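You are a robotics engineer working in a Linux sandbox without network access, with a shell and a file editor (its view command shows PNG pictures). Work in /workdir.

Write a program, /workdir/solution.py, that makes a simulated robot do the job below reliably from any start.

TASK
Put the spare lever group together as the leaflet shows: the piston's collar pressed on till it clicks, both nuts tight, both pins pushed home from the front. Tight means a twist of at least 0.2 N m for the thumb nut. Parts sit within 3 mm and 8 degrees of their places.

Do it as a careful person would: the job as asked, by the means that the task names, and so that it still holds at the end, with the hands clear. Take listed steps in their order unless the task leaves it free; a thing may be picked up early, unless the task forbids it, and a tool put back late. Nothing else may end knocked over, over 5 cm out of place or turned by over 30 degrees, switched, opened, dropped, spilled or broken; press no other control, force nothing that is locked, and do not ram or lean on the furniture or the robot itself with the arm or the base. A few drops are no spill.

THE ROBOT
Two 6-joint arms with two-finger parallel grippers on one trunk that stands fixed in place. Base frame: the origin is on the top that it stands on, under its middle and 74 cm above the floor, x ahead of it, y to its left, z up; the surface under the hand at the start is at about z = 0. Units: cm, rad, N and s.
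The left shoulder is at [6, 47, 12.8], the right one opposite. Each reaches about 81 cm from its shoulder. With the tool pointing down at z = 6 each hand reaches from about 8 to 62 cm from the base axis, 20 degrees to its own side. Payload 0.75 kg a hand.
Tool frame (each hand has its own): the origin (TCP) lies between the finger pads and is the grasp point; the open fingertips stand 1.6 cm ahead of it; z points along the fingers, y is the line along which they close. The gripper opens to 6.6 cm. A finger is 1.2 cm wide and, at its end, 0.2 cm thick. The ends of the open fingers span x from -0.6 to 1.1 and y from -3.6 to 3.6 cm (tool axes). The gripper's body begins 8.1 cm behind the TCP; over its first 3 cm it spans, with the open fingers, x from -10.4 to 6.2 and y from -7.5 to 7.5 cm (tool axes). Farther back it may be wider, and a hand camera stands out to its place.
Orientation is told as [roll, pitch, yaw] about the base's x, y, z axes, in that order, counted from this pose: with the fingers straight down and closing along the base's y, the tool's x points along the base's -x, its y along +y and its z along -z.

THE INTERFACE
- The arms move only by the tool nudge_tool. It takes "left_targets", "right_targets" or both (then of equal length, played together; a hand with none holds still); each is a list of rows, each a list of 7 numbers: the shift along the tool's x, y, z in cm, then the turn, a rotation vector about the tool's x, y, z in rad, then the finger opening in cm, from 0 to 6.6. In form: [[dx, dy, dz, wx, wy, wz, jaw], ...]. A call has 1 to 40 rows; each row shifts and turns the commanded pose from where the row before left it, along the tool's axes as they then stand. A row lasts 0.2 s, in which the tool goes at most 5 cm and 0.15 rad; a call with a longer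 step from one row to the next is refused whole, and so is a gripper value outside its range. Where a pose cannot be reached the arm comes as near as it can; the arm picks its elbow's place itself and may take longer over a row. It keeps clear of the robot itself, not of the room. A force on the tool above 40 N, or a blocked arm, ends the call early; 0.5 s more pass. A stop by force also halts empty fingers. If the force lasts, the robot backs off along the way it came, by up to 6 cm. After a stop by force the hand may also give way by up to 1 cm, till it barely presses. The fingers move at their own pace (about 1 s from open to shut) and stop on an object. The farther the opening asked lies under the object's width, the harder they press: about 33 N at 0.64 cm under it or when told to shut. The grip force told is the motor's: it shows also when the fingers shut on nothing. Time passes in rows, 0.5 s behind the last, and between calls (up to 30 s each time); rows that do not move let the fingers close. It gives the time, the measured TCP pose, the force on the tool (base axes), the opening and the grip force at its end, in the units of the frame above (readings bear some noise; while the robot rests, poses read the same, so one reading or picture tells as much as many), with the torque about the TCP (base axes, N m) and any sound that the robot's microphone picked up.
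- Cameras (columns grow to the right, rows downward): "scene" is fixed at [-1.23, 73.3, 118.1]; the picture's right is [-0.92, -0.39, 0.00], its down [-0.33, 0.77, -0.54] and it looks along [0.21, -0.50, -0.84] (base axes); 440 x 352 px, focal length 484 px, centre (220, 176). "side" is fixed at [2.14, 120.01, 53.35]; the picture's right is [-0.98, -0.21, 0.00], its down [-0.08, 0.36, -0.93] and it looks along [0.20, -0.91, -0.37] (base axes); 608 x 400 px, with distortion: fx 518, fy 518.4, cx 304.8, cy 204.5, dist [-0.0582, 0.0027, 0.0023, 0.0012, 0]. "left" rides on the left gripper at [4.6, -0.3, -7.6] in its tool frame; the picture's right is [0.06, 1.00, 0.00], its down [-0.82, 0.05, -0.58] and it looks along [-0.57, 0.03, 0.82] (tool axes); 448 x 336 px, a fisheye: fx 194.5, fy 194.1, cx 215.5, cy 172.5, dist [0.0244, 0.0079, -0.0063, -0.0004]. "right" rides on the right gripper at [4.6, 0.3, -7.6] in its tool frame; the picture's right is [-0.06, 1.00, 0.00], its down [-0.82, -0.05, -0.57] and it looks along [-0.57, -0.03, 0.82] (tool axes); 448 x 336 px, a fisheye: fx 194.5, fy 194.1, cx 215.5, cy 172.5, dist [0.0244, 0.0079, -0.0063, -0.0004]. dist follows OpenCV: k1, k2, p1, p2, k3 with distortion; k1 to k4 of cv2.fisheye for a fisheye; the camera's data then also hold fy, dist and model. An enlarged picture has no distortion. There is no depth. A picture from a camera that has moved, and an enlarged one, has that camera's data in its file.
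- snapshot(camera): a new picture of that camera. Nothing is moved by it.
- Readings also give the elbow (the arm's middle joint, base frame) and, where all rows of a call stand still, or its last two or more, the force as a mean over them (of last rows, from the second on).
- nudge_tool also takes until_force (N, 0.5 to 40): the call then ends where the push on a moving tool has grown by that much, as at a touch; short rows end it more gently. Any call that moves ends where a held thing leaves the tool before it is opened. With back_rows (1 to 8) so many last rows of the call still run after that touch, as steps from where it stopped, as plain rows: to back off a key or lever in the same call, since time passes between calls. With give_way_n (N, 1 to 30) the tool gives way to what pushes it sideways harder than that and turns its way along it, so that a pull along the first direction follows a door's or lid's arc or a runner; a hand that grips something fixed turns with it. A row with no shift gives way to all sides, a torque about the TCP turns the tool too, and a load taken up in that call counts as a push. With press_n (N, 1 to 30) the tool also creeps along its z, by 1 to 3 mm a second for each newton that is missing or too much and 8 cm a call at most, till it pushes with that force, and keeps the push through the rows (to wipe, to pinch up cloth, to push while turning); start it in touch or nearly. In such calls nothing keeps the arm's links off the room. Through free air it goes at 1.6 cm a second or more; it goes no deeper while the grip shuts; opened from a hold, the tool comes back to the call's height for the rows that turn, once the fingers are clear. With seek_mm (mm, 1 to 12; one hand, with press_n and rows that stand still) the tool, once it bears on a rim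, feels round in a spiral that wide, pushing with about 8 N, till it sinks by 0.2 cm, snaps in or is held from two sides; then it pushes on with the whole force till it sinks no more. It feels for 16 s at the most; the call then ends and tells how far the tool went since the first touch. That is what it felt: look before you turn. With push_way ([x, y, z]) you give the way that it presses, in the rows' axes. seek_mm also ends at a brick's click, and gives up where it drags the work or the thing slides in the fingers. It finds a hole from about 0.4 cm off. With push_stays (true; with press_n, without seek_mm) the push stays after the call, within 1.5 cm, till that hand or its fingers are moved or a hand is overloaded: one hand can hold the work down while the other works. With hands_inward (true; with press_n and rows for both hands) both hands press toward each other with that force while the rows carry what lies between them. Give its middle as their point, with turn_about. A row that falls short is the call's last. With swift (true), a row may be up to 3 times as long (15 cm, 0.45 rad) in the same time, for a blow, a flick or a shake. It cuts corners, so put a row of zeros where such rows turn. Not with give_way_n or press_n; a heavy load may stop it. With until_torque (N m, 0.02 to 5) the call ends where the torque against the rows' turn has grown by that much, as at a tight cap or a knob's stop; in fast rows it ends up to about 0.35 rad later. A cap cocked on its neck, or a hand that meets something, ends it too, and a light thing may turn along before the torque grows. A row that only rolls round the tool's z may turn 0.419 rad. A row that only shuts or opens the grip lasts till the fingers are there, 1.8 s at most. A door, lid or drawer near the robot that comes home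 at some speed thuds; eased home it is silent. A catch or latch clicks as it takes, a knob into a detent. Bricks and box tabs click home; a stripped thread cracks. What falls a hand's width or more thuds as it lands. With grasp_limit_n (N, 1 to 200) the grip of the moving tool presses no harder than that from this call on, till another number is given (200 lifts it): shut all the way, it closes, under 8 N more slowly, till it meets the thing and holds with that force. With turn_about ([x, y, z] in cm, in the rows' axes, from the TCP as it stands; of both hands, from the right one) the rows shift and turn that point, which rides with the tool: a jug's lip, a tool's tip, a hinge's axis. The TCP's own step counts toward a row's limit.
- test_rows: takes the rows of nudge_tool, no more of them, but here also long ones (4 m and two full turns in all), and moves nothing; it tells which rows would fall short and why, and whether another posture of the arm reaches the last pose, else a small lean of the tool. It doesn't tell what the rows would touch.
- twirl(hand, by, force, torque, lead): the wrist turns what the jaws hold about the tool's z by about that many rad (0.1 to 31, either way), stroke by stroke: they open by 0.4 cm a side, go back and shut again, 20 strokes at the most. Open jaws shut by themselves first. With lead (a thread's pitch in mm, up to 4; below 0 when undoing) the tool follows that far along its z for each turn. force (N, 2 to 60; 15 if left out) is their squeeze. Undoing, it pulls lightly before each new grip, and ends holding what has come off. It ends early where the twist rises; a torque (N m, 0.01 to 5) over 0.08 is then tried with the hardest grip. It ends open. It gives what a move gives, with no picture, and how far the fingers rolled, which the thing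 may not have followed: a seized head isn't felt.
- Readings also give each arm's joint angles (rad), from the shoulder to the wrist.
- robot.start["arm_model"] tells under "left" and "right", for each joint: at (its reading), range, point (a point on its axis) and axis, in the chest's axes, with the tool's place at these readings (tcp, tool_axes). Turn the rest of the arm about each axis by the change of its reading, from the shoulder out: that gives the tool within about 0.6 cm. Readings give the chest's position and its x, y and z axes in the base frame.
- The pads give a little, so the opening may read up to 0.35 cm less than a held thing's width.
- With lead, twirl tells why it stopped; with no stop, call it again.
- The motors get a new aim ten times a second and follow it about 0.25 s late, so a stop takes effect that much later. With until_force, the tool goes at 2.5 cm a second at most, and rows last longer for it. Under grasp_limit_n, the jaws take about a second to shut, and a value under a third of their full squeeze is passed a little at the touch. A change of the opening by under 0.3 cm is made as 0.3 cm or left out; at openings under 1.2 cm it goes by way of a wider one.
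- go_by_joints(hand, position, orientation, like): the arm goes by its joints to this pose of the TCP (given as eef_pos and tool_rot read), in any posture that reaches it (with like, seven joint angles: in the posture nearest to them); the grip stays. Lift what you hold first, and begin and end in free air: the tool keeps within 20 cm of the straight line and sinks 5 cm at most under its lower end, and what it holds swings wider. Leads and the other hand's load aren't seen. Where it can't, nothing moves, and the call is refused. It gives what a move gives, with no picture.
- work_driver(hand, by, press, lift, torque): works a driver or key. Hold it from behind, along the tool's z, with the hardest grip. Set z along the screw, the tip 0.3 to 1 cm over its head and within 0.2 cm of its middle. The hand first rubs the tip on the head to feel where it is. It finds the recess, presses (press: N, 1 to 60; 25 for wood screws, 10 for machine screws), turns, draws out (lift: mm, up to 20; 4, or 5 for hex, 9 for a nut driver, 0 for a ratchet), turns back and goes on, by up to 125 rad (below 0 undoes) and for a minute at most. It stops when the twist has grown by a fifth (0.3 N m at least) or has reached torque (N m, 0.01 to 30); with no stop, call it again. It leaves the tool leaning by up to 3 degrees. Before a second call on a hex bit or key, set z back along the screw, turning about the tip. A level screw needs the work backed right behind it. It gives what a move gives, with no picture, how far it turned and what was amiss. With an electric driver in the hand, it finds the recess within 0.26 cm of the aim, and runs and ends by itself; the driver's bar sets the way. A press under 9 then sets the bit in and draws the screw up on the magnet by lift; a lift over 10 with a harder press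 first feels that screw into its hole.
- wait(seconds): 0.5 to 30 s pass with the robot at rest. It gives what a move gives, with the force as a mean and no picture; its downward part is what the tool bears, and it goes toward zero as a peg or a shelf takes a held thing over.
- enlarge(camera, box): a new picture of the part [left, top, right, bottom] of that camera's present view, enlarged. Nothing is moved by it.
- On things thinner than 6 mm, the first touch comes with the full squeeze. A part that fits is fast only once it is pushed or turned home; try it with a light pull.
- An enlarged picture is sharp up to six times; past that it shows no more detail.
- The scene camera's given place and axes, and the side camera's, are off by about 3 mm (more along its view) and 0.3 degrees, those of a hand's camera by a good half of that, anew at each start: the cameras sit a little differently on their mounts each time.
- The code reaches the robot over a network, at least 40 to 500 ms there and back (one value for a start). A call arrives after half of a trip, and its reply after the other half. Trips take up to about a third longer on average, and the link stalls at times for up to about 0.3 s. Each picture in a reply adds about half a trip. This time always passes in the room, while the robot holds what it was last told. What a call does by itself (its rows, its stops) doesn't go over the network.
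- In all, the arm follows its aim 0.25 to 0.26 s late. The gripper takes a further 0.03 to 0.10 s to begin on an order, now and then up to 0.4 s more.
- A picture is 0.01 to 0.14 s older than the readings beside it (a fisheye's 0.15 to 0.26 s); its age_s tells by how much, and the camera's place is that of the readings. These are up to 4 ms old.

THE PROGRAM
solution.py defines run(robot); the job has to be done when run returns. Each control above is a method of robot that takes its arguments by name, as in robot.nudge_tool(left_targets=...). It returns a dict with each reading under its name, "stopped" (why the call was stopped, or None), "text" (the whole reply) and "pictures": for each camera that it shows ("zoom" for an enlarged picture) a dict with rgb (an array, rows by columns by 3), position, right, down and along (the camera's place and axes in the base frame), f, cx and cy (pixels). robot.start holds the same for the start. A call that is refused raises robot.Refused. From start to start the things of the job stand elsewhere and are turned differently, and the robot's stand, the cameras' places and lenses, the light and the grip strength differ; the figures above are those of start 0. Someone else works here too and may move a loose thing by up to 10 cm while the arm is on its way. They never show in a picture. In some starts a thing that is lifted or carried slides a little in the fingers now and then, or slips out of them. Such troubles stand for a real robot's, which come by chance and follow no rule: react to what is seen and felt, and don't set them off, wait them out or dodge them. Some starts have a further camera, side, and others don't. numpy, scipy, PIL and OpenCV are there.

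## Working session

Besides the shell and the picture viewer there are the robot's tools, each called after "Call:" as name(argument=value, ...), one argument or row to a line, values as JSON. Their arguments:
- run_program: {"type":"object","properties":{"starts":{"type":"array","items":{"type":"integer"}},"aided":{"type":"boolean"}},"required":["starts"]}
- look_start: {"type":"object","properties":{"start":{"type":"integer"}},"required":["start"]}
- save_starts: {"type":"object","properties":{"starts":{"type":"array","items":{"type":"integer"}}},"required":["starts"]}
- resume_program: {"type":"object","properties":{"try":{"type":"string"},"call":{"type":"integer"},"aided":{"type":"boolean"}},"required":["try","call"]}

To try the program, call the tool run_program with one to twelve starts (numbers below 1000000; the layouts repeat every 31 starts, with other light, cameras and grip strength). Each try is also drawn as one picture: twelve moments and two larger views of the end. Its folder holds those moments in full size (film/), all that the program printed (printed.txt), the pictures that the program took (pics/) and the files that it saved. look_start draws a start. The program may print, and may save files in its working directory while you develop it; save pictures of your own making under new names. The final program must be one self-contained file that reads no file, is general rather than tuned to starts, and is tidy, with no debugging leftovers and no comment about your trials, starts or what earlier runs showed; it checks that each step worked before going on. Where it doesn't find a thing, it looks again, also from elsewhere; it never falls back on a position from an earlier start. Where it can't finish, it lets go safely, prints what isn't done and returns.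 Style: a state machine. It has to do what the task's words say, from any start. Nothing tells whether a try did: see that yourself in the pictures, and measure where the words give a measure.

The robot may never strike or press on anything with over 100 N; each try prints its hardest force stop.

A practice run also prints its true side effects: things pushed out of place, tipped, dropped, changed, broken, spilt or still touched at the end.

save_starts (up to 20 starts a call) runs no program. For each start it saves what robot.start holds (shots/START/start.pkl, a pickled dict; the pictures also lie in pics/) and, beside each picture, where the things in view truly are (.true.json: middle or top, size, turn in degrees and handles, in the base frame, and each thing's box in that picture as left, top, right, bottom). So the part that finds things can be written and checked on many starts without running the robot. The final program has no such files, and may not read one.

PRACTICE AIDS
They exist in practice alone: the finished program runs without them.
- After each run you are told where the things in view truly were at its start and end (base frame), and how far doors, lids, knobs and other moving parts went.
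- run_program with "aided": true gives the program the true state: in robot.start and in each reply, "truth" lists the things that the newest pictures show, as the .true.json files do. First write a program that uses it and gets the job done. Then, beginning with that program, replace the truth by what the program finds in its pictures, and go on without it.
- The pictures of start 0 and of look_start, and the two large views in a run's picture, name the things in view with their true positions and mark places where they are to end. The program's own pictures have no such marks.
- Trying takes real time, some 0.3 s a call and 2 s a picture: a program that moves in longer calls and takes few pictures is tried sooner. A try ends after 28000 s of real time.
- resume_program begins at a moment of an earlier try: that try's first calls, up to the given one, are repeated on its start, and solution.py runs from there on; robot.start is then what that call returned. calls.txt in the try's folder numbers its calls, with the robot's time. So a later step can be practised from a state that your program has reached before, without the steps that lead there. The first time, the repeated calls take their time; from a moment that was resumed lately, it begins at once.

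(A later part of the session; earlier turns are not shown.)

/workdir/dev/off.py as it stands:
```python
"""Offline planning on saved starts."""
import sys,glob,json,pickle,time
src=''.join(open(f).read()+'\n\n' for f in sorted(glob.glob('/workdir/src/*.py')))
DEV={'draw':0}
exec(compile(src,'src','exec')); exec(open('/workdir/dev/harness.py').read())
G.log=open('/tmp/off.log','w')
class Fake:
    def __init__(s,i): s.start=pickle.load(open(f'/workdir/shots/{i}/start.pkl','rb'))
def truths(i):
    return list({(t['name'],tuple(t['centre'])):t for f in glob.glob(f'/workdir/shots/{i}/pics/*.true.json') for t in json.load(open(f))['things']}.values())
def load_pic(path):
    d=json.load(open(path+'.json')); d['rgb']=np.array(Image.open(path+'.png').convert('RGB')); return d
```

```bash
cd /workdir && cat src/i_find.py src/j_hands.py
```

```text
# ---------------------------------------------------------------- finding the parts

STATIONS = [(0, 20), (5, 38), (30, 44), (48, 46), (75, 28), (40, 26)]  # degrees inward and cm from the shoulder
STATION_HEIGHT = 30.0
ALIKE = (LINER, PISTON, SEAL, SPACER, COLLAR)
BOARD_AREA = grid((-10.5, 10.6, 0.4), (-12, 12.1, 0.4), (BOARD_TOP, 1)).reshape(-1, 3)


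def station(arm, inward, radius):
    """A posture for looking down on the table."""
    R = rot_z(-math.copysign(math.radians(inward), arm.shoulder[1]))
    return arm_angles(arm.shoulder, frame(R @ DOWNWARD, np.r_[(arm.shoulder + R[:, 0] * radius)[:2], STATION_HEIGHT]))


class Finder(Cell):
    """The cell with the skill of finding things."""

    def park(self, arm):
        q = station(arm, *STATIONS[0])
        if np.abs(arm.q - q).max() > 0.1:
            self.travel(arm, q)

    def rate(self, view, kind, pose, taken):
        """How well a part of this kind near this pose explains the view, and its pose in the camera's axes."""
        back = inv(view.pose())
        upright = pose[2, 2] > 0.99
        turn = {0: 0.01, 1: 0.08, 2: 0.8 if kind is PISTON else 0.1}[kind.symmetry] if upright else 0.15
        axes = in_axes(back[:3, :3])
        cov = axes @ spread(0.6, 0.5 if view.camera.holder else 0.1, 0.03, turn) @ axes.T
        fit = locate(view.picture, kind.body, back @ pose, cov)
        if fit is None or fit.count < 20:
            return 0.0, None
        return fit.score * view.overlap(kind, view.pose() @ fit.pose, taken), fit.pose

    def spot(self, view, thing, holder=None):
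        """Look for a thing in a view, on the table or on the board, and check it in an enlarged picture."""
        kind, camera = thing.kind, view.camera
        known = self.solids([holder, *(t for t in self.things if t.lost)])
        taken = view.covered(known, 0)
        spots = carry(holder.world(), BOARD_AREA) if holder else WORK_AREA
        poses = view.likely_poses(kind, rest_of(kind), spots, taken, 8 if kind.radius > 10 else 5)
        rated = sorted(((*self.rate(view, kind, pose, taken), pose) for pose in poses), key=lambda r: -r[0])
        for rating, seen, pose in rated[:3]:
            if rating < 0.3:
                break
            rough = view.pose() @ seen
            close = self.view(camera, carry(rough, kind.points))
            taken = close.covered(known, 0)
            rating, seen = self.rate(close, kind, rough, taken)
            rivals = [k for k in ALIKE if k is not kind and kind in ALIKE]
            in_view = close.sample(close.open, carry(rough, kind.points)).mean()
            if rating > 0.42 and in_view > 0.7 and all(self.rate(close, k, rough, taken)[0] < rating for k in rivals):
                if self.adopt(close, thing, seen, pose[2, 3], holder):
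                    return True
        return False

    def adopt(self, view, thing, seen, height, holder):
        """Take a pose in the camera's axes, set level at its height, as the place of a thing."""
        M, rest = view.pose() @ seen, rest_of(thing.kind)
        pose = flat(M[0, 3], M[1, 3], height - rest[2, 3], yaw_of(M @ inv(rest))) @ rest
        cov = spread(5.0, 0.02, 0.003, 0.3 if thing.kind.symmetry or thing.kind is PIN else 0.01)
        thing.put(inv(holder.world()) @ pose if holder else pose, cov, holder)
        thing.found = bool(self.measure(view.picture, view.camera, thing, 0.45, [seen]))
        return thing.found

    def search_with(self, camera):
        """Look for all that is lost in one new view; gives the view."""
        view = self.view(camera)
        board = next(t for t in self.things if t.kind is BOARD)
        for thing in self.missing():
            if thing.kind is NUT and not board.found or self.seen_at_haunt(camera, thing) or self.spot(view, thing):
                continue
            may_be_on_board = thing.kind is NUT or thing.haunts and thing.kind not in (HEAD, BOARD)
            if may_be_on_board and board.found and self.in_sight(camera, board):
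                self.spot(self.view(camera, board.points()), thing, board)
        return view

    def seen_at_haunt(self, camera, thing):
        """Look for a lost thing near the places where it is most likely to be."""
        for pose, holder, berth in thing.haunts:
            thing.put(pose, spread(1.0, 0.3 if holder else 0.05, 0.08 if holder else 0.03, 0.1), holder, berth)
            around = (thing.points()[::5, None] + 1.5 * CUBE).reshape(-1, 3)
            if not thing.lost and self.in_sight(camera, thing):
                if self.measure(self.picture(camera, around, 60), camera, thing, 0.6):
                    return True
            thing.found = False
        return False

    def sight_tongue(self, camera, piston):
        """Find how the piston is turned, from the flat end of its rod."""
        picture = self.picture(camera, carry(piston.world(), CUBE * 1.4 + (0, 0, 11.6)), 60)
        seen = inv(camera.world()) @ piston.world()
        self.belief.loosen(piston, spread(0, 0, 0, 1.0))
        starts = [seen @ flat(0, 0, 0, a) for a in np.radians(np.arange(-75, 91, 15))]
        if not self.measure(picture, camera, piston, 0.36, starts):
            piston.put(piston.pose, spread(0.15, 0.03, 0.004, 0.1), piston.holder, piston.berth)

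    def in_sight(self, camera, thing):
        uv = camera.lens.project(carry(inv(camera.world()), thing.middle()))
        if camera.holder:
            return abs(uv[0] - camera.lens.centre[0]) < 110 and 20 < uv[1] < camera.lens.centre[1] - 30
        return bool(camera.lens.shows(uv, 10))

    def glance_round(self, camera, most=4):
        """Measure some things that the camera has in sight, the large ones first."""
        near = [t for t in self.things if not t.lost and not t.holder and self.in_sight(camera, t)]
        for thing in near[:most]:
            if self.measure(self.picture(camera, thing.points(), 60), camera, thing, 0.5) and thing.kind is PISTON:
                self.sight_tongue(camera, thing)

    def check_table(self, arm):
        """Make sure from above that the things near the hand still stand where they did."""
        view = self.view(arm.camera)
        near = [t for t in self.things if not (t.lost or t.holder) and norm((t.middle() - arm.world()[:3, 3])[:2]) < 25]
        gone = [thing for thing in near if view.lacks(thing)]
        for thing in gone:
            thing.lose()
        if gone:
            raise Trouble("not in its place: " + ", ".join(thing.kind.name for thing in gone))

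    def missing(self):
        return [t for t in self.things if not t.found]

    def search(self, whole=False):
        """Look for what is lost from more and more places; for the `whole` round, gives all views."""
        views = []
        for camera in [arm.camera for arm in self.arms if not whole] + self.fixed_cameras:
            if whole or self.missing():
                views.append(self.search_with(camera))
        for arm, (index, where) in itertools.product(self.arms, enumerate(STATIONS)):
            if not (whole or self.missing()):
                break
            self.park(self.other(arm))
            if self.route(arm, station(arm, *where)) is not None:
                self.travel(arm, station(arm, *where))
                self.glance_round(arm.camera)
                views += [self.search_with(camera) for camera in [arm.camera] + self.fixed_cameras[:1] * (index % 2 == 0)]
        return views

    def survey(self):
        """Find the parts, learn how the arms and cameras stand, and map what else is on the table."""
        for arm in self.arms:
            self.park(arm)
            for width in (1.2, 3.0, JAW_MAX):
                self.set_jaw(arm, width, rows=4)
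                self.measure_fingers(arm)
        views = self.search(whole=True)
        self.clutter = Clutter(views, self.stands() + self.solids())
# ---------------------------------------------------------------- taking, carrying and setting down

SOFT_GRIP_N = 4.0
LOAD_SAG = (0, 0.3, 0.25, 0, 0.15, 0)
HEAD_TOP = np.array([(x, y, z) for x, z in ((-5.6, 15.8), (3.5, 9.1), (-3.5, 9.1)) for y in (-1, 1)] + [
    (0, y, z) for y in (-5.8, 5.8) for z in (9.1, 11.5)])
LEADS = {PIN: (0, 0, 2.5), LEVER: (POST_X / 2, 0, -0.8)}  # the point of a part that goes in first


def slip(pose, slide, swing):
    """The covariance of a held part's pose if it slides between the fingers, and swings about the line between them."""
    lever = lever_to(pose[:3, 3], PINCH - 0.3 * UP)
    return lever @ np.diag([slide, slide / 6, slide, swing / 4, swing, swing / 4]) ** 2 @ lever.T


class Hands(Finder):
    """The cell with the skills that all parts need."""

    def rooms(self, thing):
        return {arm: self.room(arm, [thing], alone=True) for arm in self.arms}

    def look(self, arm, things, points=None, least=0.36):
        """Measure things in one picture from the hand; gives a fit or None for each."""
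        if points is None:
            points = np.vstack([carry(t.world(), HEAD_TOP) if t.kind is HEAD else t.points() for t in things])
        picture = self.picture(arm.camera, points, 190 if things[0].kind is NUT else 90)
        return [self.measure(picture, arm.camera, thing, least) for thing in things]

    def sight(self, arm, thing):
        """Measure a thing that is about to be handled; if it is not near where it was, it is lost."""
        for across, least in ((0.1, 0.36), (1.0, 0.5)):
            self.belief.loosen(thing, spread(across, 0, 0, 0.1 * across * bool(thing.kind.symmetry)))
            if self.look(arm, [thing], least=least)[0]:
                return
        thing.lose()
        raise Trouble(f"the {thing.kind.name} is not where it was")

    def look_at_load(self, arm, guides=(), points=None):
        """See how the part lies in the fingers now; the first of the `guides` has to be seen too."""
        self.belief.loosen(arm.held, slip(arm.held.pose, 0.06, 0.015))
        fits = self.look(arm, [arm.held, *guides], points)
        if fits[0] is None and not self.find_load(arm):
            raise Trouble(f"the {arm.held.kind.name} is not seen in the hand")
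        if guides and fits[1] is None:
            self.sight(arm, guides[0])

    def find_load(self, arm):
        """Look for a held part that has slid or swung far in the fingers."""
        thing, camera = arm.held, arm.camera
        poses = [shift(*PINCH) @ frame(rot_y(a)) @ shift(*-PINCH) @ thing.pose for a in np.arange(-4, 5) * 0.17]
        picture = self.picture(camera, carry(arm.world(), np.vstack([carry(pose, thing.kind.points) for pose in poses])))
        axes, blockers = in_axes(camera.pose[:3, :3].T), self.blockers(camera, thing)
        fits = [locate(picture, thing.body(), inv(camera.pose) @ pose, axes @ slip(pose, 0.35, 0.07) @ axes.T, blockers, tries=2)
                for pose in poses]
        best = max((fit for fit in fits if fit and fit.count >= 20), key=lambda fit: fit.score, default=None)
        if best is None or best.score < 0.42:
            return False
        pose = camera.pose @ best.pose
        thing.put(pose, slip(pose, 0.2, 0.05), arm)
        return self.look(arm, [thing])[0] is not None

    def approach(self, arm, goal):
        """Travel to a posture just above the parts, with the other arm out of the way."""
        self.park(self.other(arm))
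        self.travel(arm, goal, self.check_table)

    def take(self, thing, move):
        """Come down on a part, looking at it twice, grip it and lift it into free air."""
        arm, grip, kind, berth = move.arm, move.grip, thing.kind, thing.berth
        room = self.room(arm, [thing], alone=True)

        def tool():
            return thing.world() @ move.take.turn @ grip.pose

        def back():
            return way_off(kind, thing.world(), grip, berth)

        self.set_jaw(arm, wide_for(grip))
        self.approach(arm, (way_out(arm, tool(), back(), arm.jaw, room, rise=4.0) or move.take.way)[-1])
        if thing.holder:
            self.sight(arm, thing.holder)
        self.sight(arm, thing)
        if kind is PISTON and not berth:
            self.sight_tongue(arm.camera, thing)
        self.settle(arm, shift(*back()) @ tool(), tolerance=0.3, slack=0.5, tries=2, speed=1.2)
        self.sight(arm, thing)
        self.settle(arm, shift(*back()) @ tool(), way=-unit(back()), tolerance=0.12, slack=0.4)
        arm.lane = unit(back())
        if self.ease(arm, tool(), 0.9) > 0.35:
            raise Trouble(f"the fingers met something beside the {kind.name}")
        self.settle(arm, tool(), tolerance=0.16, slack=0.17, tries=2)
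        out = back()
        self.play(arm, arm.rows_to_rest())
        self.set_jaw(arm, 0.0, grasp_limit_n=SOFT_GRIP_N if kind is SEAL else 200)
        if not -0.6 < arm.width - grip.width < 0.3:
            raise Trouble(f"the grip on the {kind.name} is {arm.width:.2f} cm wide")
        pose, thing.taken_from = inv(arm.world()) @ thing.world() @ move.take.turn, thing.whereabouts()
        pose[1, 3] = inv(grip.pose)[1, 3]
        thing.put(pose, slip(pose, 0.1, 0.03) + spread(0.04, 0.04, 0.012, 0.015), arm)
        arm.held, arm.grip_width = thing, max(arm.width, grip.width)
        arm.doubt_aim(LOAD_SAG)
        if kind is PIN and berth:
            self.draw_out(arm, berth)
            out = arm.lane = UP
        way = way_out(arm, arm.world(), out, arm.width, room, self.load_of(arm))
        if way is None:
            raise Trouble(f"no way to lift the {kind.name}")
        self.drive(arm, way[1:], 0.8)
        self.look_at_load(arm)

    def draw_out(self, arm, berth):
        """Pull the held pin from its hole till the tip is seen to be clear, since a light holder may follow it."""
        pin, way = arm.held, berth.way()
        for _ in range(4):
            left = berth.back + 0.3 - (pin.world() - berth.world())[:3, 3] @ way
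            if left < 0.3:
                return
            self.ease(arm, shift(*way * left - UP * 0.04) @ arm.world(), 0.7)
            self.belief.loosen(berth.holder.holder or berth.holder, spread(0.5, 0, 0, 0.03))
            self.look_at_load(arm, [berth.holder], np.vstack([pin.points(), carry(berth.world(), CUBE * 2.5)]))
        raise Trouble("the pin does not come out")

    def bring(self, arm, place, guides=()):
        """Carry the held part to the start of its way in, and through each gate; gives the turn that it has there."""
        thing, kind = arm.held, arm.held.kind
        stand = stand_to_leave(arm, kind, place, Grip(inv(thing.pose), arm.width, 0), self.room(arm, alone=True), 30.0, 0.6)
        if stand is None:
            raise Trouble(f"the {kind.name} cannot be brought to its place in this grip")

        def tool(distance):
            return place.world(distance) @ stand.turn @ inv(thing.pose)

        def lead():
            return carry(thing.pose, LEADS.get(kind, (0, 0, 0)))

        def reaches(distance, step, within):
            there = self.miss(arm, tool(distance), lead(), -place.way())[1] < 0.15
            return there or self.ease(arm, tool(distance), step, lead()) < within

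        def passes(gate, end):
            self.look_at_load(arm, guides)
            self.settle(arm, tool(gate + 0.35), lead(), -place.way())
            if reaches(max(gate - 0.65, end), 1.2, 0.3) and reaches(end, 0.9, 0.5):
                return True
            self.ease(arm, tool(min(gate + 1.2, place.back)), 1.2, lead())
            self.belief.loosen(thing, slip(thing.pose, 0.1, 0.04))
            self.doubt_place(place)
            return False

        self.approach(arm, stand.way[-1])
        self.doubt_place(place)
        self.look_at_load(arm, guides)
        self.settle(arm, tool(place.back), lead(), -place.way(), tolerance=0.25, slack=0.3, tries=2, speed=1.0)
        arm.lane = place.way()
        for gate, end in zip(place.gates, [gate + 0.6 for gate in place.gates[1:]] + [place.drop]):
            if not any(passes(gate, end) for _ in range(5)):
                raise Trouble(f"the {kind.name} does not go in")
        if not place.gates:
            reaches(place.drop, 0.8, 0.5)
        return stand.turn

    def doubt_place(self, place):
        """What a place stands on may have slid a little."""
        base = place.holder
        while base and base.holder:
            base = base.holder
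        if base:
            self.belief.loosen(base, spread(0.1, 0, 0, 0.008))

    def let_go(self, arm, place, turn):
        """Open the fingers a little, and draw the hand back into free air."""
        thing = arm.held
        self.play(arm, arm.rows_to_rest())
        self.set_jaw(arm, arm.grip_width + 0.8, rows=3, grasp_limit_n=200)
        arm.held = None
        arm.doubt_aim(LOAD_SAG)
        if place.holder:
            thing.put(place.pose @ turn, spread(0.05, 0.05, 0.005, 0.02), place.holder, place)
        else:
            thing.put(place.pose @ turn, spread(0.3, 0.02, 0.003, 0.05))
        self.withdraw(arm, [thing])

    def set_down(self, arm, anyhow=False):
        """Set the held part down on a free spot in its pose of rest, or `anyhow` as it hangs; tells whether it was."""
        thing, room = arm.held, self.room(arm, alone=True)
        with suppress(Trouble):
            self.look_at_load(arm)
        grip, hanging = Grip(inv(thing.pose), arm.width, 0), frame(DOWNWARD) @ thing.pose
        hanging[:3, 3] -= carry(hanging, thing.kind.points).min(0)
        for rest, limit in itertools.product([rest_of(thing.kind)] + [hanging] * anyhow, (2.0, 30.0)):
            for spot in free_spots(thing.kind, rest, room, thing.middle()[:2])[::7]:
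                stand = stand_to_leave(arm, thing.kind, spot, grip, room, limit)
                if stand:
                    self.approach(arm, stand.way[-1])
                    self.ease(arm, spot.world(spot.drop) @ stand.turn @ grip.pose, 0.9)
                    self.let_go(arm, spot, stand.turn)
                    return True
        return False

    def withdraw(self, arm, near):
        """Back off the way the hand came till it is past the things that it is `near`, then go up into free air."""
        load, axis, room = self.load_of(arm), arm.lane, self.room(arm, near)
        ends = (carry(arm.world(), np.vstack([load, PINCH])) @ axis).min()
        past = max([0.5] + [(t.points() @ axis).max() - ends + 0.6 for t in near])
        past = past if axis[2] > 0.9 else min(past, 3.3)
        for distance in (past, 0.6 * past, 0.3 * past, 0.3):
            way = way_out(arm, arm.world(), axis * distance, arm.width, room, load, rise=2.0)
            if way:
                arm.lane = UP
                return self.drive(arm, way[1:], 1.0)
        raise Trouble(f"no way out for the {arm.name} hand")

    def retreat(self, arm):
        """Get the hand into free air from wherever it was stopped."""
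        free = clearance(arm, arm.q, arm.width, self.room(arm), self.load_of(arm)) > FREE_AIR - 0.5
        if free and lowest(arm, arm.q, NO_LOAD) > 8 and (arm.held or arm.jaw > 0):
            return
        if not arm.held and arm.jaw < JAW_MAX:
            self.set_jaw(arm, arm.width + 0.8, rows=3, grasp_limit_n=200)
        hand = carry(arm.world(), np.vstack([self.load_of(arm), finger_points(arm.width)]))
        near = [t for t in self.things if t.placed and t is not arm.held
                and Room(t.solids(), table=False).distance(hand).min() < 0.6]
        try:
            self.withdraw(arm, near)
        except Trouble:
            self.play(arm, [[*map(float, arm.world()[2, :3]), 0.0, 0.0, 0.0]] * 6)
            arm.forget_aim()
            arm.lane = UP

    def check_load(self, arm, place):
        """If the fingers have shut, the part has gone on into the `place` that it was entering, or else it is lost."""
        thing = arm.held
        if not thing or self.attempt(arm, [STILL] * 3) or arm.width > arm.grip_width - (1.5 if thing.kind is SEAL else 0.5):
            return
        arm.held, M, rest = None, thing.world(), rest_of(thing.kind)
        below = flat(M[0, 3], M[1, 3], 0, yaw_of(M @ inv(rest))) @ rest
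        thing.put(place.pose, spread(0.05, 0.05, 0.005, 0.02), place.holder, place if place.holder else None)
        if not place.has_entered(M):
            thing.lose([thing.taken_from, thing.whereabouts(), (below, None, None)])
```

```bash
cd /workdir && cat src/k_fit.py src/l_job.py
```

```text
# ---------------------------------------------------------------- pressing, screwing and pinning

NUT_SEAT_Z, NUT_GRIP_Z, NUT_JAW = 10.6, 11.4, 3.25
NUT_SINK = 0.125 / (2 * math.pi)  # cm for each rad
TIGHT_TWIST, FULL_TWIST, ROLL_FRICTION = 0.2, 0.34, 0.04  # N m


def roll_rows(angle, most):
    count = int(math.ceil(abs(angle) / most))
    return [[0.0] * 5 + [angle / count]] * count


class Strokes:
    """How an arm stands on a nut at the start of each stroke, and how far it can roll from there."""

    def __init__(self, nut, arm, q, span):
        self.nut, self.arm, self.span = nut, arm, span
        self.axes = nut.holder.world()[:3, :3].T @ arm.pose_at(q)[:3, :3]

    def tool(self, height=0.0):
        x, y, z = self.nut.pose[:3, 3]
        ends = np.array([x, y, max(NUT_GRIP_Z, z + 0.45) + height])
        return self.nut.holder.world() @ frame(self.axes, ends - self.axes @ ON_ROLL_AXIS)


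class Fitter(Hands):
    """The skills that make the parts fast."""

    def stand_over(self, thing, grips, height, jaw, near):
        """Bring the best-placed empty hand over a seated part; gives the arm, and its pose at a height over the grip."""
        seat, options = thing.berth, []
        for arm, grip in itertools.product(self.arms, grips):
            room = self.room(arm, near, alone=True)
            stand = best_stand(arm, seat.world(), thing.kind, grip, UP * height, grip.width + 0.1, room, False)
            if stand:
                options.append((stand.cost + grip.cost, arm, grip, stand))
        if not options:
            raise Trouble(f"no way for a hand to the {thing.kind.name}")
        _, arm, grip, stand = min(options, key=lambda o: o[0])

        def tool(above):
            return seat.world(above) @ stand.turn @ grip.pose

        self.set_jaw(arm, jaw, rows=3)
        self.approach(arm, stand.way[-1])
        self.sight(arm, seat.holder)
        self.settle(arm, tool(height), tolerance=0.2, slack=0.4, tries=3)
        return arm, tool

    def push_on(self, arm, way, most, limit):
        """Aim up to `most` cm beyond what the hand meets, till a snap is heard or the force is `limit`; tells how far it went."""
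        self.snapped, beyond, start = False, 0.0, carry(arm.world(), PINCH)
        while beyond < most and norm(arm.force) < limit and not self.snapped:
            step = 0.4 if 0.5 < beyond and norm(arm.force) < limit - 10 else 0.25
            went = self.shove(arm, way, step)
            if went is None:
                return float((carry(arm.world(), PINCH) - start) @ way)
            beyond = max(0.0, beyond + step - went)
            if (carry(arm.world(), PINCH) - start) @ way > 3.0:
                break
        went = float((carry(arm.world(), PINCH) - start) @ way)
        self.shove(arm, way, -beyond)
        return went

    def press_collar(self, collar, piston):
        """Press on the collar's boss with the fingertips on both sides of the rod, till it clicks."""
        arm, tool = self.stand_over(collar, pokes(1.6, 1.8, range(-30, 31, 5)), 8.5, 3.4, [collar, piston])
        self.ease(arm, tool(5.2), 1.5)
        self.set_jaw(arm, 1.85, rows=4)
        self.look(arm, [piston.holder, piston])
        self.settle(arm, tool(5.0))
        self.ease(arm, tool(0.5), 0.7)
        self.push_on(arm, -UP, 4.5, 37.0)
        clicked = self.snapped
        self.ease(arm, tool(3.0), 1.5)
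        self.set_jaw(arm, 3.4, rows=3)
        self.withdraw(arm, [piston])
        if not clicked:
            raise Trouble("the collar has not clicked")

    def press_cover(self, cover, piston):
        """Press the cover down on both sides of the rod; tells how far above its seat it is felt to lie."""
        arm, tool = self.stand_over(cover, pokes(1.0, 5.4, range(-40, 41, 8)), 3.0, 5.4, [cover])
        self.look(arm, [cover.holder, piston])
        self.ease(arm, tool(0.0), 0.7)
        self.push_on(arm, -UP, 1.0, 30.0)
        height = self.miss(arm, tool(0.0), PINCH, -UP)[1]
        self.withdraw(arm, [cover, piston])
        return arm, height

    def square_piston(self, piston):
        """Pinch the flat end of the rod, which turns it into line with the post's."""
        grips = [pinch((0, 0, 11.45), 2.4, lean, cost=(lean / 30) ** 2) for lean in (0, 10, -10, 20, -20, 30, -30, -40)]
        arm, tool = self.stand_over(piston, grips, 2.2, 2.4, [piston])
        self.look(arm, [piston.holder, piston])
        self.settle(arm, tool(2.0), tolerance=0.1)
        self.ease(arm, tool(0.0), 1.0)
        self.settle(arm, tool(0.0), tolerance=0.1, tries=3)
        self.play(arm, arm.rows_to_rest())
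        self.set_jaw(arm, 0.0, grasp_limit_n=12.0)
        width = arm.width
        self.set_jaw(arm, 2.4, rows=3, grasp_limit_n=200)
        piston.put(piston.berth.pose, spread(0.04, 0.05, 0.004, 0.02), piston.holder, piston.berth)
        self.withdraw(arm, [piston])
        if not 0.3 < width < 1.0:
            raise Trouble(f"the end of the piston rod is felt {width:.2f} cm wide")

    def turning_stand(self, arm, nut):
        """The arm's posture at the start of a stroke on a nut, and the roll that there is room for; or None."""
        spot = carry(nut.holder.world(), (*nut.pose[:2, 3], NUT_GRIP_Z))
        room = self.room(arm, [nut], alone=True)
        tool = frame(rot_z(math.atan2(*(spot - arm.shoulder)[1::-1])) @ DOWNWARD, spot + UP * PINCH[2])
        q = leaned_into_reach(arm, shift(z=1.8) @ tool, spot + UP * 1.8)
        q = None if q is None else arm.reach(shift(z=-1.8) @ arm.pose_at(q))
        if q is None:
            return None
        rolls = np.arange(-2.7, 2.71, 0.05)
        free = [elbow_room(arm, np.r_[q[:5], roll], NUT_JAW, room) > 0.3 for roll in rolls]
        runs = [list(run) for fine, run in itertools.groupby(range(len(rolls)), free.__getitem__) if fine]
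        if not runs:
            return None
        run = max(runs, key=lambda r: len(r) - 3 * abs(rolls[r].mean()))
        return np.r_[q[:5], rolls[run[0]]], min(rolls[run[-1]] - rolls[run[0]], 2.0)

    def start_nut(self, arm, place, turn):
        """Press the held nut onto its stud till it is seen to sit on the thread."""
        nut, head = arm.held, place.holder

        def tool(distance):
            return place.world(distance) @ turn @ inv(nut.pose)

        for _ in range(5):
            self.look_at_load(arm, [head])
            self.settle(arm, tool(0.7), nut.pose[:3, 3], tolerance=0.06)
            self.ease(arm, tool(0.0), 0.8, nut.pose[:3, 3])
            for _ in range(2):
                self.shove(arm, -UP, 0.4)
            self.play(arm, arm.rows_to_rest())
            self.belief.loosen(nut, slip(nut.pose, 0.1, 0.04))
            self.look_at_load(arm, [head])
            off = gap(place.world(), nut.world())[:3]
            if norm(off[:2]) < 0.2 and off[2] < 0.17:
                return
            self.step(arm, tool(0.9), nut.pose[:3, 3], UP, 0.1, 0.4, True)
        raise Trouble("the thumb nut does not start on its stud")

    def grasp_nut(self, nut):
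        """Put the open fingers round a nut on its stud, at the start of a stroke."""
        stands = [(arm, *stand) for arm in self.arms for stand in [self.turning_stand(arm, nut)] if stand]
        if not stands:
            raise Trouble("no room to turn the thumb nut")
        strokes = Strokes(nut, *max(stands, key=lambda s: s[2] + 4 * tilt_of(s[0].pose_at(s[1]))))
        arm = strokes.arm
        way = way_out(arm, strokes.tool(), UP * 1.8, NUT_JAW, self.room(arm, [nut], alone=True))
        if way is None:
            raise Trouble("no way for a hand to the thumb nut")
        self.set_jaw(arm, NUT_JAW, rows=2)
        self.approach(arm, way[-1])
        self.watch_nut(strokes)
        self.settle(arm, strokes.tool(1.8), ON_ROLL_AXIS, tolerance=0.12, slack=0.4)
        if self.ease(arm, strokes.tool(), 0.9, ON_ROLL_AXIS) > 0.4:
            raise Trouble("the fingers met something beside the thumb nut")
        return strokes

    def watch_nut(self, strokes):
        nut = strokes.nut
        self.belief.loosen(nut.holder, spread(0.1, 0, 0, 0.01))
        self.belief.loosen(nut, spread(0, 0.15, 0, 0))
        for thing, fit in zip((nut.holder, nut), self.look(strokes.arm, [nut.holder, nut])):
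            if fit is None:
                self.sight(strokes.arm, thing)

    def centre_on_nut(self, strokes):
        self.settle(strokes.arm, strokes.tool(), ON_ROLL_AXIS, tolerance=0.14, slack=0.25, tries=3)

    def run_down(self, strokes):
        """Turn a nut with a light grip, which cannot drag the head, till it is about to meet the cover."""
        arm, nut, span = strokes.arm, strokes.nut, strokes.span
        shut = [row + [0.0] for row in [STILL, *roll_rows(span, 0.4), STILL]]
        stalls = 0
        while nut.pose[2, 3] > NUT_SEAT_Z + 0.13 and stalls < 3:
            before = nut.pose[2, 3]
            count = int(np.clip((before - NUT_SEAT_Z - 0.08) / NUT_SINK / span, 1, 7 / span))
            for _ in range(count):
                self.centre_on_nut(strokes)
                self.play(arm, arm.rows_to_rest() + shut + [STILL] * 2 + roll_rows(-span, 0.4) + [STILL],
                          grasp_limit_n=6.0 + 5 * stalls)
            self.watch_nut(strokes)
            stalls += before - nut.pose[2, 3] < 0.3 * count * span * NUT_SINK

    def tighten(self, strokes):
        """Turn a nut with the hardest grip till it bears, then pull it up; gives the twist that it took."""
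        arm = strokes.arm

        def grip():
            self.centre_on_nut(strokes)
            self.play(arm, arm.rows_to_rest() + [STILL + [0.0]], grasp_limit_n=200)
            arm.jaw = 0.0
            return arm.q[5]

        def release(roll):
            arm.aim[5] = arm.reading[5]
            self.set_jaw(arm, NUT_JAW, rows=3)
            self.drive(arm, [np.r_[arm.q[:5], roll]], 2.0)

        for _ in range(int(20 / strokes.span)):
            roll = grip()
            bears = self.attempt(arm, roll_rows(strokes.span, 0.06), until_torque=0.18)
            release(roll)
            if bears:
                roll, twists = grip(), [0.0]
                while len(twists) < 7 and sum(twists[-2:]) / 2 < FULL_TWIST:
                    self.play(arm, roll_rows(0.1, 0.05) + [STILL] * 2)
                    twists.append(-float(arm.moment @ arm.world()[:3, 2]))
                release(roll)
                twist = max(np.convolve(twists, (0.5, 0.5), "valid")) - ROLL_FRICTION
                if twist > TIGHT_TWIST:
                    return twist
            self.watch_nut(strokes)
        raise Trouble("the thumb nut does not come tight")
# ---------------------------------------------------------------- the job

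TRIES_A_STEP = 7
SEATED_WITHIN = 0.22, math.radians(6)


class Step:
    """A step of the leaflet: a part to bring to its place, or an `action` on a part that is there."""

    def __init__(self, text, thing, place=None, guides=(), action=None):
        self.text, self.thing, self.place, self.guides, self.action = text, thing, place, list(guides), action
        self.done, self.troubles, self.shunned = False, 0, []


class Job:
    """The state machine: each state does its work and gives the next state."""

    def __init__(self, robot):
        self.cell = cell = Fitter(robot)
        head, board, liner, piston = (cell.add(kind) for kind in (HEAD, BOARD, LINER, PISTON))
        low_seal, high_seal, collar, spacer, *nuts = (cell.add(kind) for kind in (SEAL, SEAL, COLLAR, SPACER, NUT, NUT))
        cover, lever, *pins = stocked = [cell.add(kind) for kind, _ in ON_BOARD]
        for thing, (kind, pose) in zip(stocked, ON_BOARD):
            berth = Place(board, pose, 2.9, axis=FRONT) if kind is PIN else None
            thing.put(pose, spread(0.06, 0.03, 0.006, 0.008), board, berth)
        self.piston, on_rod = piston, [head, piston]

        def seat(text, thing, guides, z, *way_in):
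            return Step(text, thing, Place(head, shift(z=z), *way_in), guides)

        self.steps = [
            seat("put the liner in", liner, [head], 3.2, 6.5, 1.15, [5.92]),
            seat("put the piston in", piston, [head], 3.0, 7.2, 0.05, [6.6]),
            seat("put the first seal on", low_seal, on_rod, 3.8, 12.6, 5.75, [12.0, 5.8]),
            seat("put the spacer ring on", spacer, on_rod, 4.6, 11.8, 4.9, [11.2, 5.0]),
            seat("put the second seal on", high_seal, on_rod, 5.4, 11.0, 4.15, [10.4, 4.2]),
            seat("put the collar on", collar, on_rod, 6.2, 10.2, 4.4, [9.6, 7.8]),
            Step("press the collar till it clicks", collar, action=partial(cell.press_collar, collar, piston)),
            seat("put the cover on", cover, on_rod, 9.6, 6.8, 1.85, [6.2, 1.92])]
        for nut, y in zip(nuts, (STUD_Y, -STUD_Y)):
            self.steps += [Step("start a thumb nut", nut, Place(head, shift(0, y, 11.3), 1.2, 0.7), [head]),
                           Step("run a thumb nut down", nut, action=partial(self.turn_nut, nut, cell.run_down))]
        self.steps += [Step("tighten a thumb nut", nut, action=partial(self.turn_nut, nut, cell.tighten))
                       for nut in reversed(nuts)]
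        self.steps += [Step("turn the piston rod into line", piston, action=partial(cell.square_piston, piston)),
                       Step("put the lever on", lever, Place(head, shift(0.08, 0, PIVOT_Z), 2.6, 0.05, [1.8]), on_rod)]
        self.steps += [Step("push a pin home", pin, Place(lever, shift(x, -0.84, 0) @ ALONG_Y, 3.7, 0.0, [2.5], FRONT),
                            [lever, head]) for pin, x in zip(pins, (POST_X, 0.0))]
        self.step, self.move, self.state = self.steps[0], None, self.survey

    def run(self):
        while self.state:
            try:
                self.state = self.state()
            except (Trouble, self.cell.robot.Refused) as trouble:
                print(f"Trouble while trying to {self.step.text}: {trouble}")
                self.step.troubles += 1
                self.state = {self.give_up: self.finish, self.finish: None}.get(self.state, self.recover)
        undone = [step.text for step in self.steps if not step.done]
        print("Not done: " + "; ".join(undone) if undone else "The lever group is put together.")

    def survey(self):
        self.cell.survey()
        return self.choose

    def choose(self):
        cell = self.cell
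        for step in self.steps:
            step.done &= step.thing.berth is not None
        if all(step.done for step in self.steps):
            return self.finish
        self.step = step = next(step for step in self.steps if not step.done)
        if step.troubles >= TRIES_A_STEP:
            return self.give_up
        if cell.missing():
            return self.search
        if step.action:
            return self.fasten
        if step.thing.berth is step.place:
            return self.check
        return self.fit if isinstance(step.thing.holder, Arm) else self.fetch

    def search(self):
        self.cell.search()
        if self.cell.missing():
            raise Trouble("not found: " + ", ".join(thing.kind.name for thing in self.cell.missing()))
        return self.choose

    def fetch(self):
        cell, thing = self.cell, self.step.thing
        self.move = first_move(thing, self.step.place, cell.rooms(thing), self.step.shunned)
        if self.move is None:
            raise Trouble(f"no grip for the {thing.kind.name}")
        cell.take(thing, self.move)
        return self.fit

    def fit(self):
        cell, step, arm, place = self.cell, self.step, self.move.arm, self.move.place
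        home = place is step.place
        turn = cell.bring(arm, place, step.guides if home else [])
        if home and step.thing.kind is NUT:
            cell.start_nut(arm, place, turn)
        if home and step.thing.kind is PIN:
            cell.push_on(arm, -place.way(), 0.5, 35.0)
        cell.let_go(arm, place, turn)
        if not home:
            cell.sight(arm, step.thing)
        return self.check if home else self.choose

    def check(self):
        """See or feel that the part is in its place; if it is not, it is taken again from where it is."""
        cell, step, arm = self.cell, self.step, self.move.arm
        thing, kind = step.thing, step.thing.kind
        if kind is COVER:
            arm, height = cell.press_cover(thing, self.piston)
            step.done = abs(height) < 0.35
            if not step.done:
                thing.put(shift(z=height) @ thing.pose, spread(0.2, 0.3, 0.08, 0.06), thing.holder, thing.berth)
                cell.look(arm, [thing])
        elif kind in (SEAL, SPACER, COLLAR):
            step.done = True
        else:
            seat = thing.pose
            cell.belief.loosen(thing, spread(0.15 if kind in (PIN, LEVER) else 0.0, 0.3, 0.02, 0.02))
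            if not cell.look(arm, [*step.guides[:1], thing])[-1]:
                cell.sight(arm, thing)
            off = gap(seat, thing.pose)
            step.done = norm(off[:3]) < SEATED_WITHIN[0] + 0.1 * (kind is NUT) and norm(off[3:5]) < SEATED_WITHIN[1]
        if not step.done:
            return self.take_again()
        return self.choose

    def take_again(self):
        print(f"The {self.step.thing.kind.name} is not in its place; taking it again.")
        self.step.troubles += 1
        return self.fetch if self.step.troubles < TRIES_A_STEP else self.give_up

    def fasten(self):
        self.step.action()
        self.step.done = True
        return self.choose

    def turn_nut(self, nut, how):
        strokes = self.cell.grasp_nut(nut)
        how(strokes)
        self.cell.withdraw(strokes.arm, [nut])

    def recover(self):
        """Get both hands into free air; a part that keeps giving trouble is set down and gripped anew."""
        cell = self.cell
        if self.step.troubles > TRIES_A_STEP + 2:
            return self.give_up
        if self.move and self.step.troubles > 1:
            self.step.shunned.append(self.move)
        for arm in cell.arms:
            cell.check_load(arm, self.move and self.move.place)
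            cell.retreat(arm)
            thing = arm.held
            if thing and self.step.troubles % 2 == 0 and cell.set_down(arm):
                cell.sight(arm, thing)
        return self.survey if cell.clutter is Unsurveyed else self.choose

    def give_up(self):
        for arm in self.cell.arms:
            if arm.held:
                self.cell.set_down(arm, anyhow=True)
        return self.finish

    def finish(self):
        for arm in self.cell.arms:
            self.cell.park(arm)


def run(robot):
    Job(robot).run()
```

```bash
cd /workdir && cat dev/p1.py; cat dev/build.py; cat dev/x7.py | head -120; ls dev
```

```text
exec(open('/workdir/dev/off.py').read())
# plan and route all steps offline on all layouts; clutter from the true boxes
def job_for(lay):
    job=Job(Fake(lay)); cell=job.cell; T=truths(lay); used=[]
    for t in cell.things[:10]:
        c=[x for x in T if NAMES.get(x['name']) is t.kind and not any(x is u for u in used)]
        if not c and t.kind is BOARD:
            cv=[x for x in T if x['name'] in('cylinder cover','hand lever')][0]; t.put(true_pose(cv)@inv(ON_BOARD[cv['name']=='hand lever'][1]),spread(.1,.1,.01,.01)); continue
        if not c: t.put(shift(*((-2+5*(t is cell.things[9]),-9,.8) if t.kind is NUT else (20,20,0))),spread(.1,.1,.01,.01),cell.things[1] if t.kind is NUT else None); continue
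        used.append(c[0]); P=true_pose(c[0]); b=cell.things[1]
        t.put(inv(b.world())@P,spread(.1,.1,.01,.01),b) if t.kind is NUT else t.put(P,spread(.1,.1,.01,.01))
    cell.clutter=BoxClutter(T)
    for a in cell.arms: a.reading=station(a,*STATIONS[0])
    return job
def plan_all(job,line):
    cell=job.cell
    for s in job.steps:
        if s.place:
            for k in range(2):
                t0=time.time(); m=first_move(s.thing,s.place,cell.rooms(s.thing),[])
                line+=f" {s.thing.kind.name[:2]}:"+(f"{m.arm.name[0]}{m.cost:.1f}{'' if m.place is s.place else 'R'}" if m else 'NONE')+(f"({time.time()-t0:.0f}s)" if time.time()-t0>4 else '')
                if not m: break
                a=m.arm; m.leave=stand_to_leave(a,s.thing.kind,m.place,m.grip,cell.rooms(s.thing)[a],30); cell.other(a).reading=station(cell.other(a),*STATIONS[0])-cell.other(a).offsets; room=cell.room(a); load=carry(inv(m.grip.pose),s.thing.kind.points)
                if route(a,m.take.way[-1],wide_for(m.grip),room,NO_LOAD) is None: line+='!1'
                a.reading=m.take.way[-1]-a.offsets
                if route(a,m.leave.way[-1],m.grip.width,cell.room(a,[s.thing]),load) is None: line+='!2'
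                a.reading=m.leave.way[-1]-a.offsets
                if route(a,station(a,*STATIONS[0]),6.6,cell.room(a,[s.thing]),NO_LOAD) is None: line+='!3'
                if m.place is s.place: break
                s.thing.put(m.place.pose,spread(.1,.1,.01,.01))
            s.thing.put(s.place.pose,spread(.1,.1,.01,.01),s.place.holder,s.place)
        elif 'down' in s.text:
            s.thing.pose[2,3]=10.6; st=[(a,*x) for a in cell.arms for x in [cell.turning_stand(a,s.thing)] if x]
            line+=' turn:'+(','.join(f"{a.name[0]}{math.degrees(math.pi-tilt_of(a.pose_at(q))):.0f}/{sp:.1f}" for a,q,sp in st) or 'NONE')
    print(line,flush=True)
if __name__=='__main__':
    for d in sys.argv[1:]:
        if 'start' in d:
            job=restore(f'/workdir/runs/{d}/ck_00.pkl',None); plan_all(job,d)
        else: plan_all(job_for(int(d)),d)
"""python3 dev/build.py [experiment.py] [KEY=value ...]: builds solution.py; with no arguments the clean one."""
import sys,glob
src=''.join(open(f).read().rstrip('\n')+'\n\n\n' for f in sorted(glob.glob('/workdir/src/*.py'))).rstrip('\n')+'\n'
args=sys.argv[1:]
if args:
    opts={a.split('=')[0]:eval(a.split('=',1)[1]) for a in args if '=' in a}
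    src+='\nDEV = '+repr(opts)+'\n'+open('/workdir/dev/harness.py').read()
    for a in args:
        if a.endswith('.py'): src+='\n'+open('/workdir/dev/'+a).read()
open('/workdir/solution.py','w').write(src)
compile(src,'solution.py','exec'); print(len(src.splitlines()),'lines')
_print=print
def print(*a):
    say('PRINT',*a); _print(f'[{G.n}]',' '.join(map(str,a)).replace('Trouble while trying to','T:')[:130])
def state_traced(name):
    f=getattr(Job,name)
    @functools.wraps(f)
    def g(self):
        if name=='choose' and DEV.get('ck',1):
            k=sum(s.done for s in self.steps)
            if k!=getattr(G,'k',-1) and not self.cell.missing():
                G.k=k; self.state=self.choose; checkpoint(self,f'{k:02d}')
                if k>=DEV.get('stop',99): return None
        if name!='choose': say('STATE',name,'|',self.step.text,f'| real {time.time()-G.t0:.0f} cpu {time.process_time():.0f}')
        try: r=f(self)
        except Trouble: say(''.join(traceback.format_exc().splitlines(True)[-12:])); raise
        if name=='fetch': say('PLAN',self.move.arm.name,f'cost {self.move.cost:.2f} grip {self.move.grip.cost:.2f}','home' if self.move.place is self.step.place else 'RELAY')
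        return r
    setattr(Job,name,g)
for n in ('survey','choose','search','fetch','fit','check','fasten','recover','give_up','finish'): state_traced(n)
TRIES_A_STEP=DEV.get('tries',TRIES_A_STEP)
def run(robot):
    tap=Tap(robot)
    try:
        if DEV.get('from_'):
            job=restore(DEV['from_'],tap); job.cell.robot=tap; G.last=robot.start; G.k=sum(s.done for s in job.steps)
        else: job=Job(tap)
        job.run()
    except Exception:
        say(traceback.format_exc()); _print(traceback.format_exc()[-600:])
    finish()
ab.py
ab2.py
ba0.py
base0.py
build.py
c1.py
c2.py
c3.py
c4.py
c5.py
cl.py
e2.py
e3.py
e4.py
e5.py
ed.py
em1.py
em2.py
expl.py
f1.py
fb.py
fr1.py
fr2.py
fr3.py
fr4.py
fr5.py
fr6.py
fr7.py
fr8.py
g1.py
gridview.py
harness.py
kin0.py
lay.py
lg.sh
lint.py
lq.sh
lv.py
models_p.py
mont.py
n1.py
off.py
p1.py
s1.py
s2.py
s3.py
s4.py
s5.py
s6.py
s7.py
s8.py
s9.py
sb.py
smoke.py
tools.py
tr.py
x1.py
x2.py
x3.py
x4.py
x5.py
x6.py
x7.py
```

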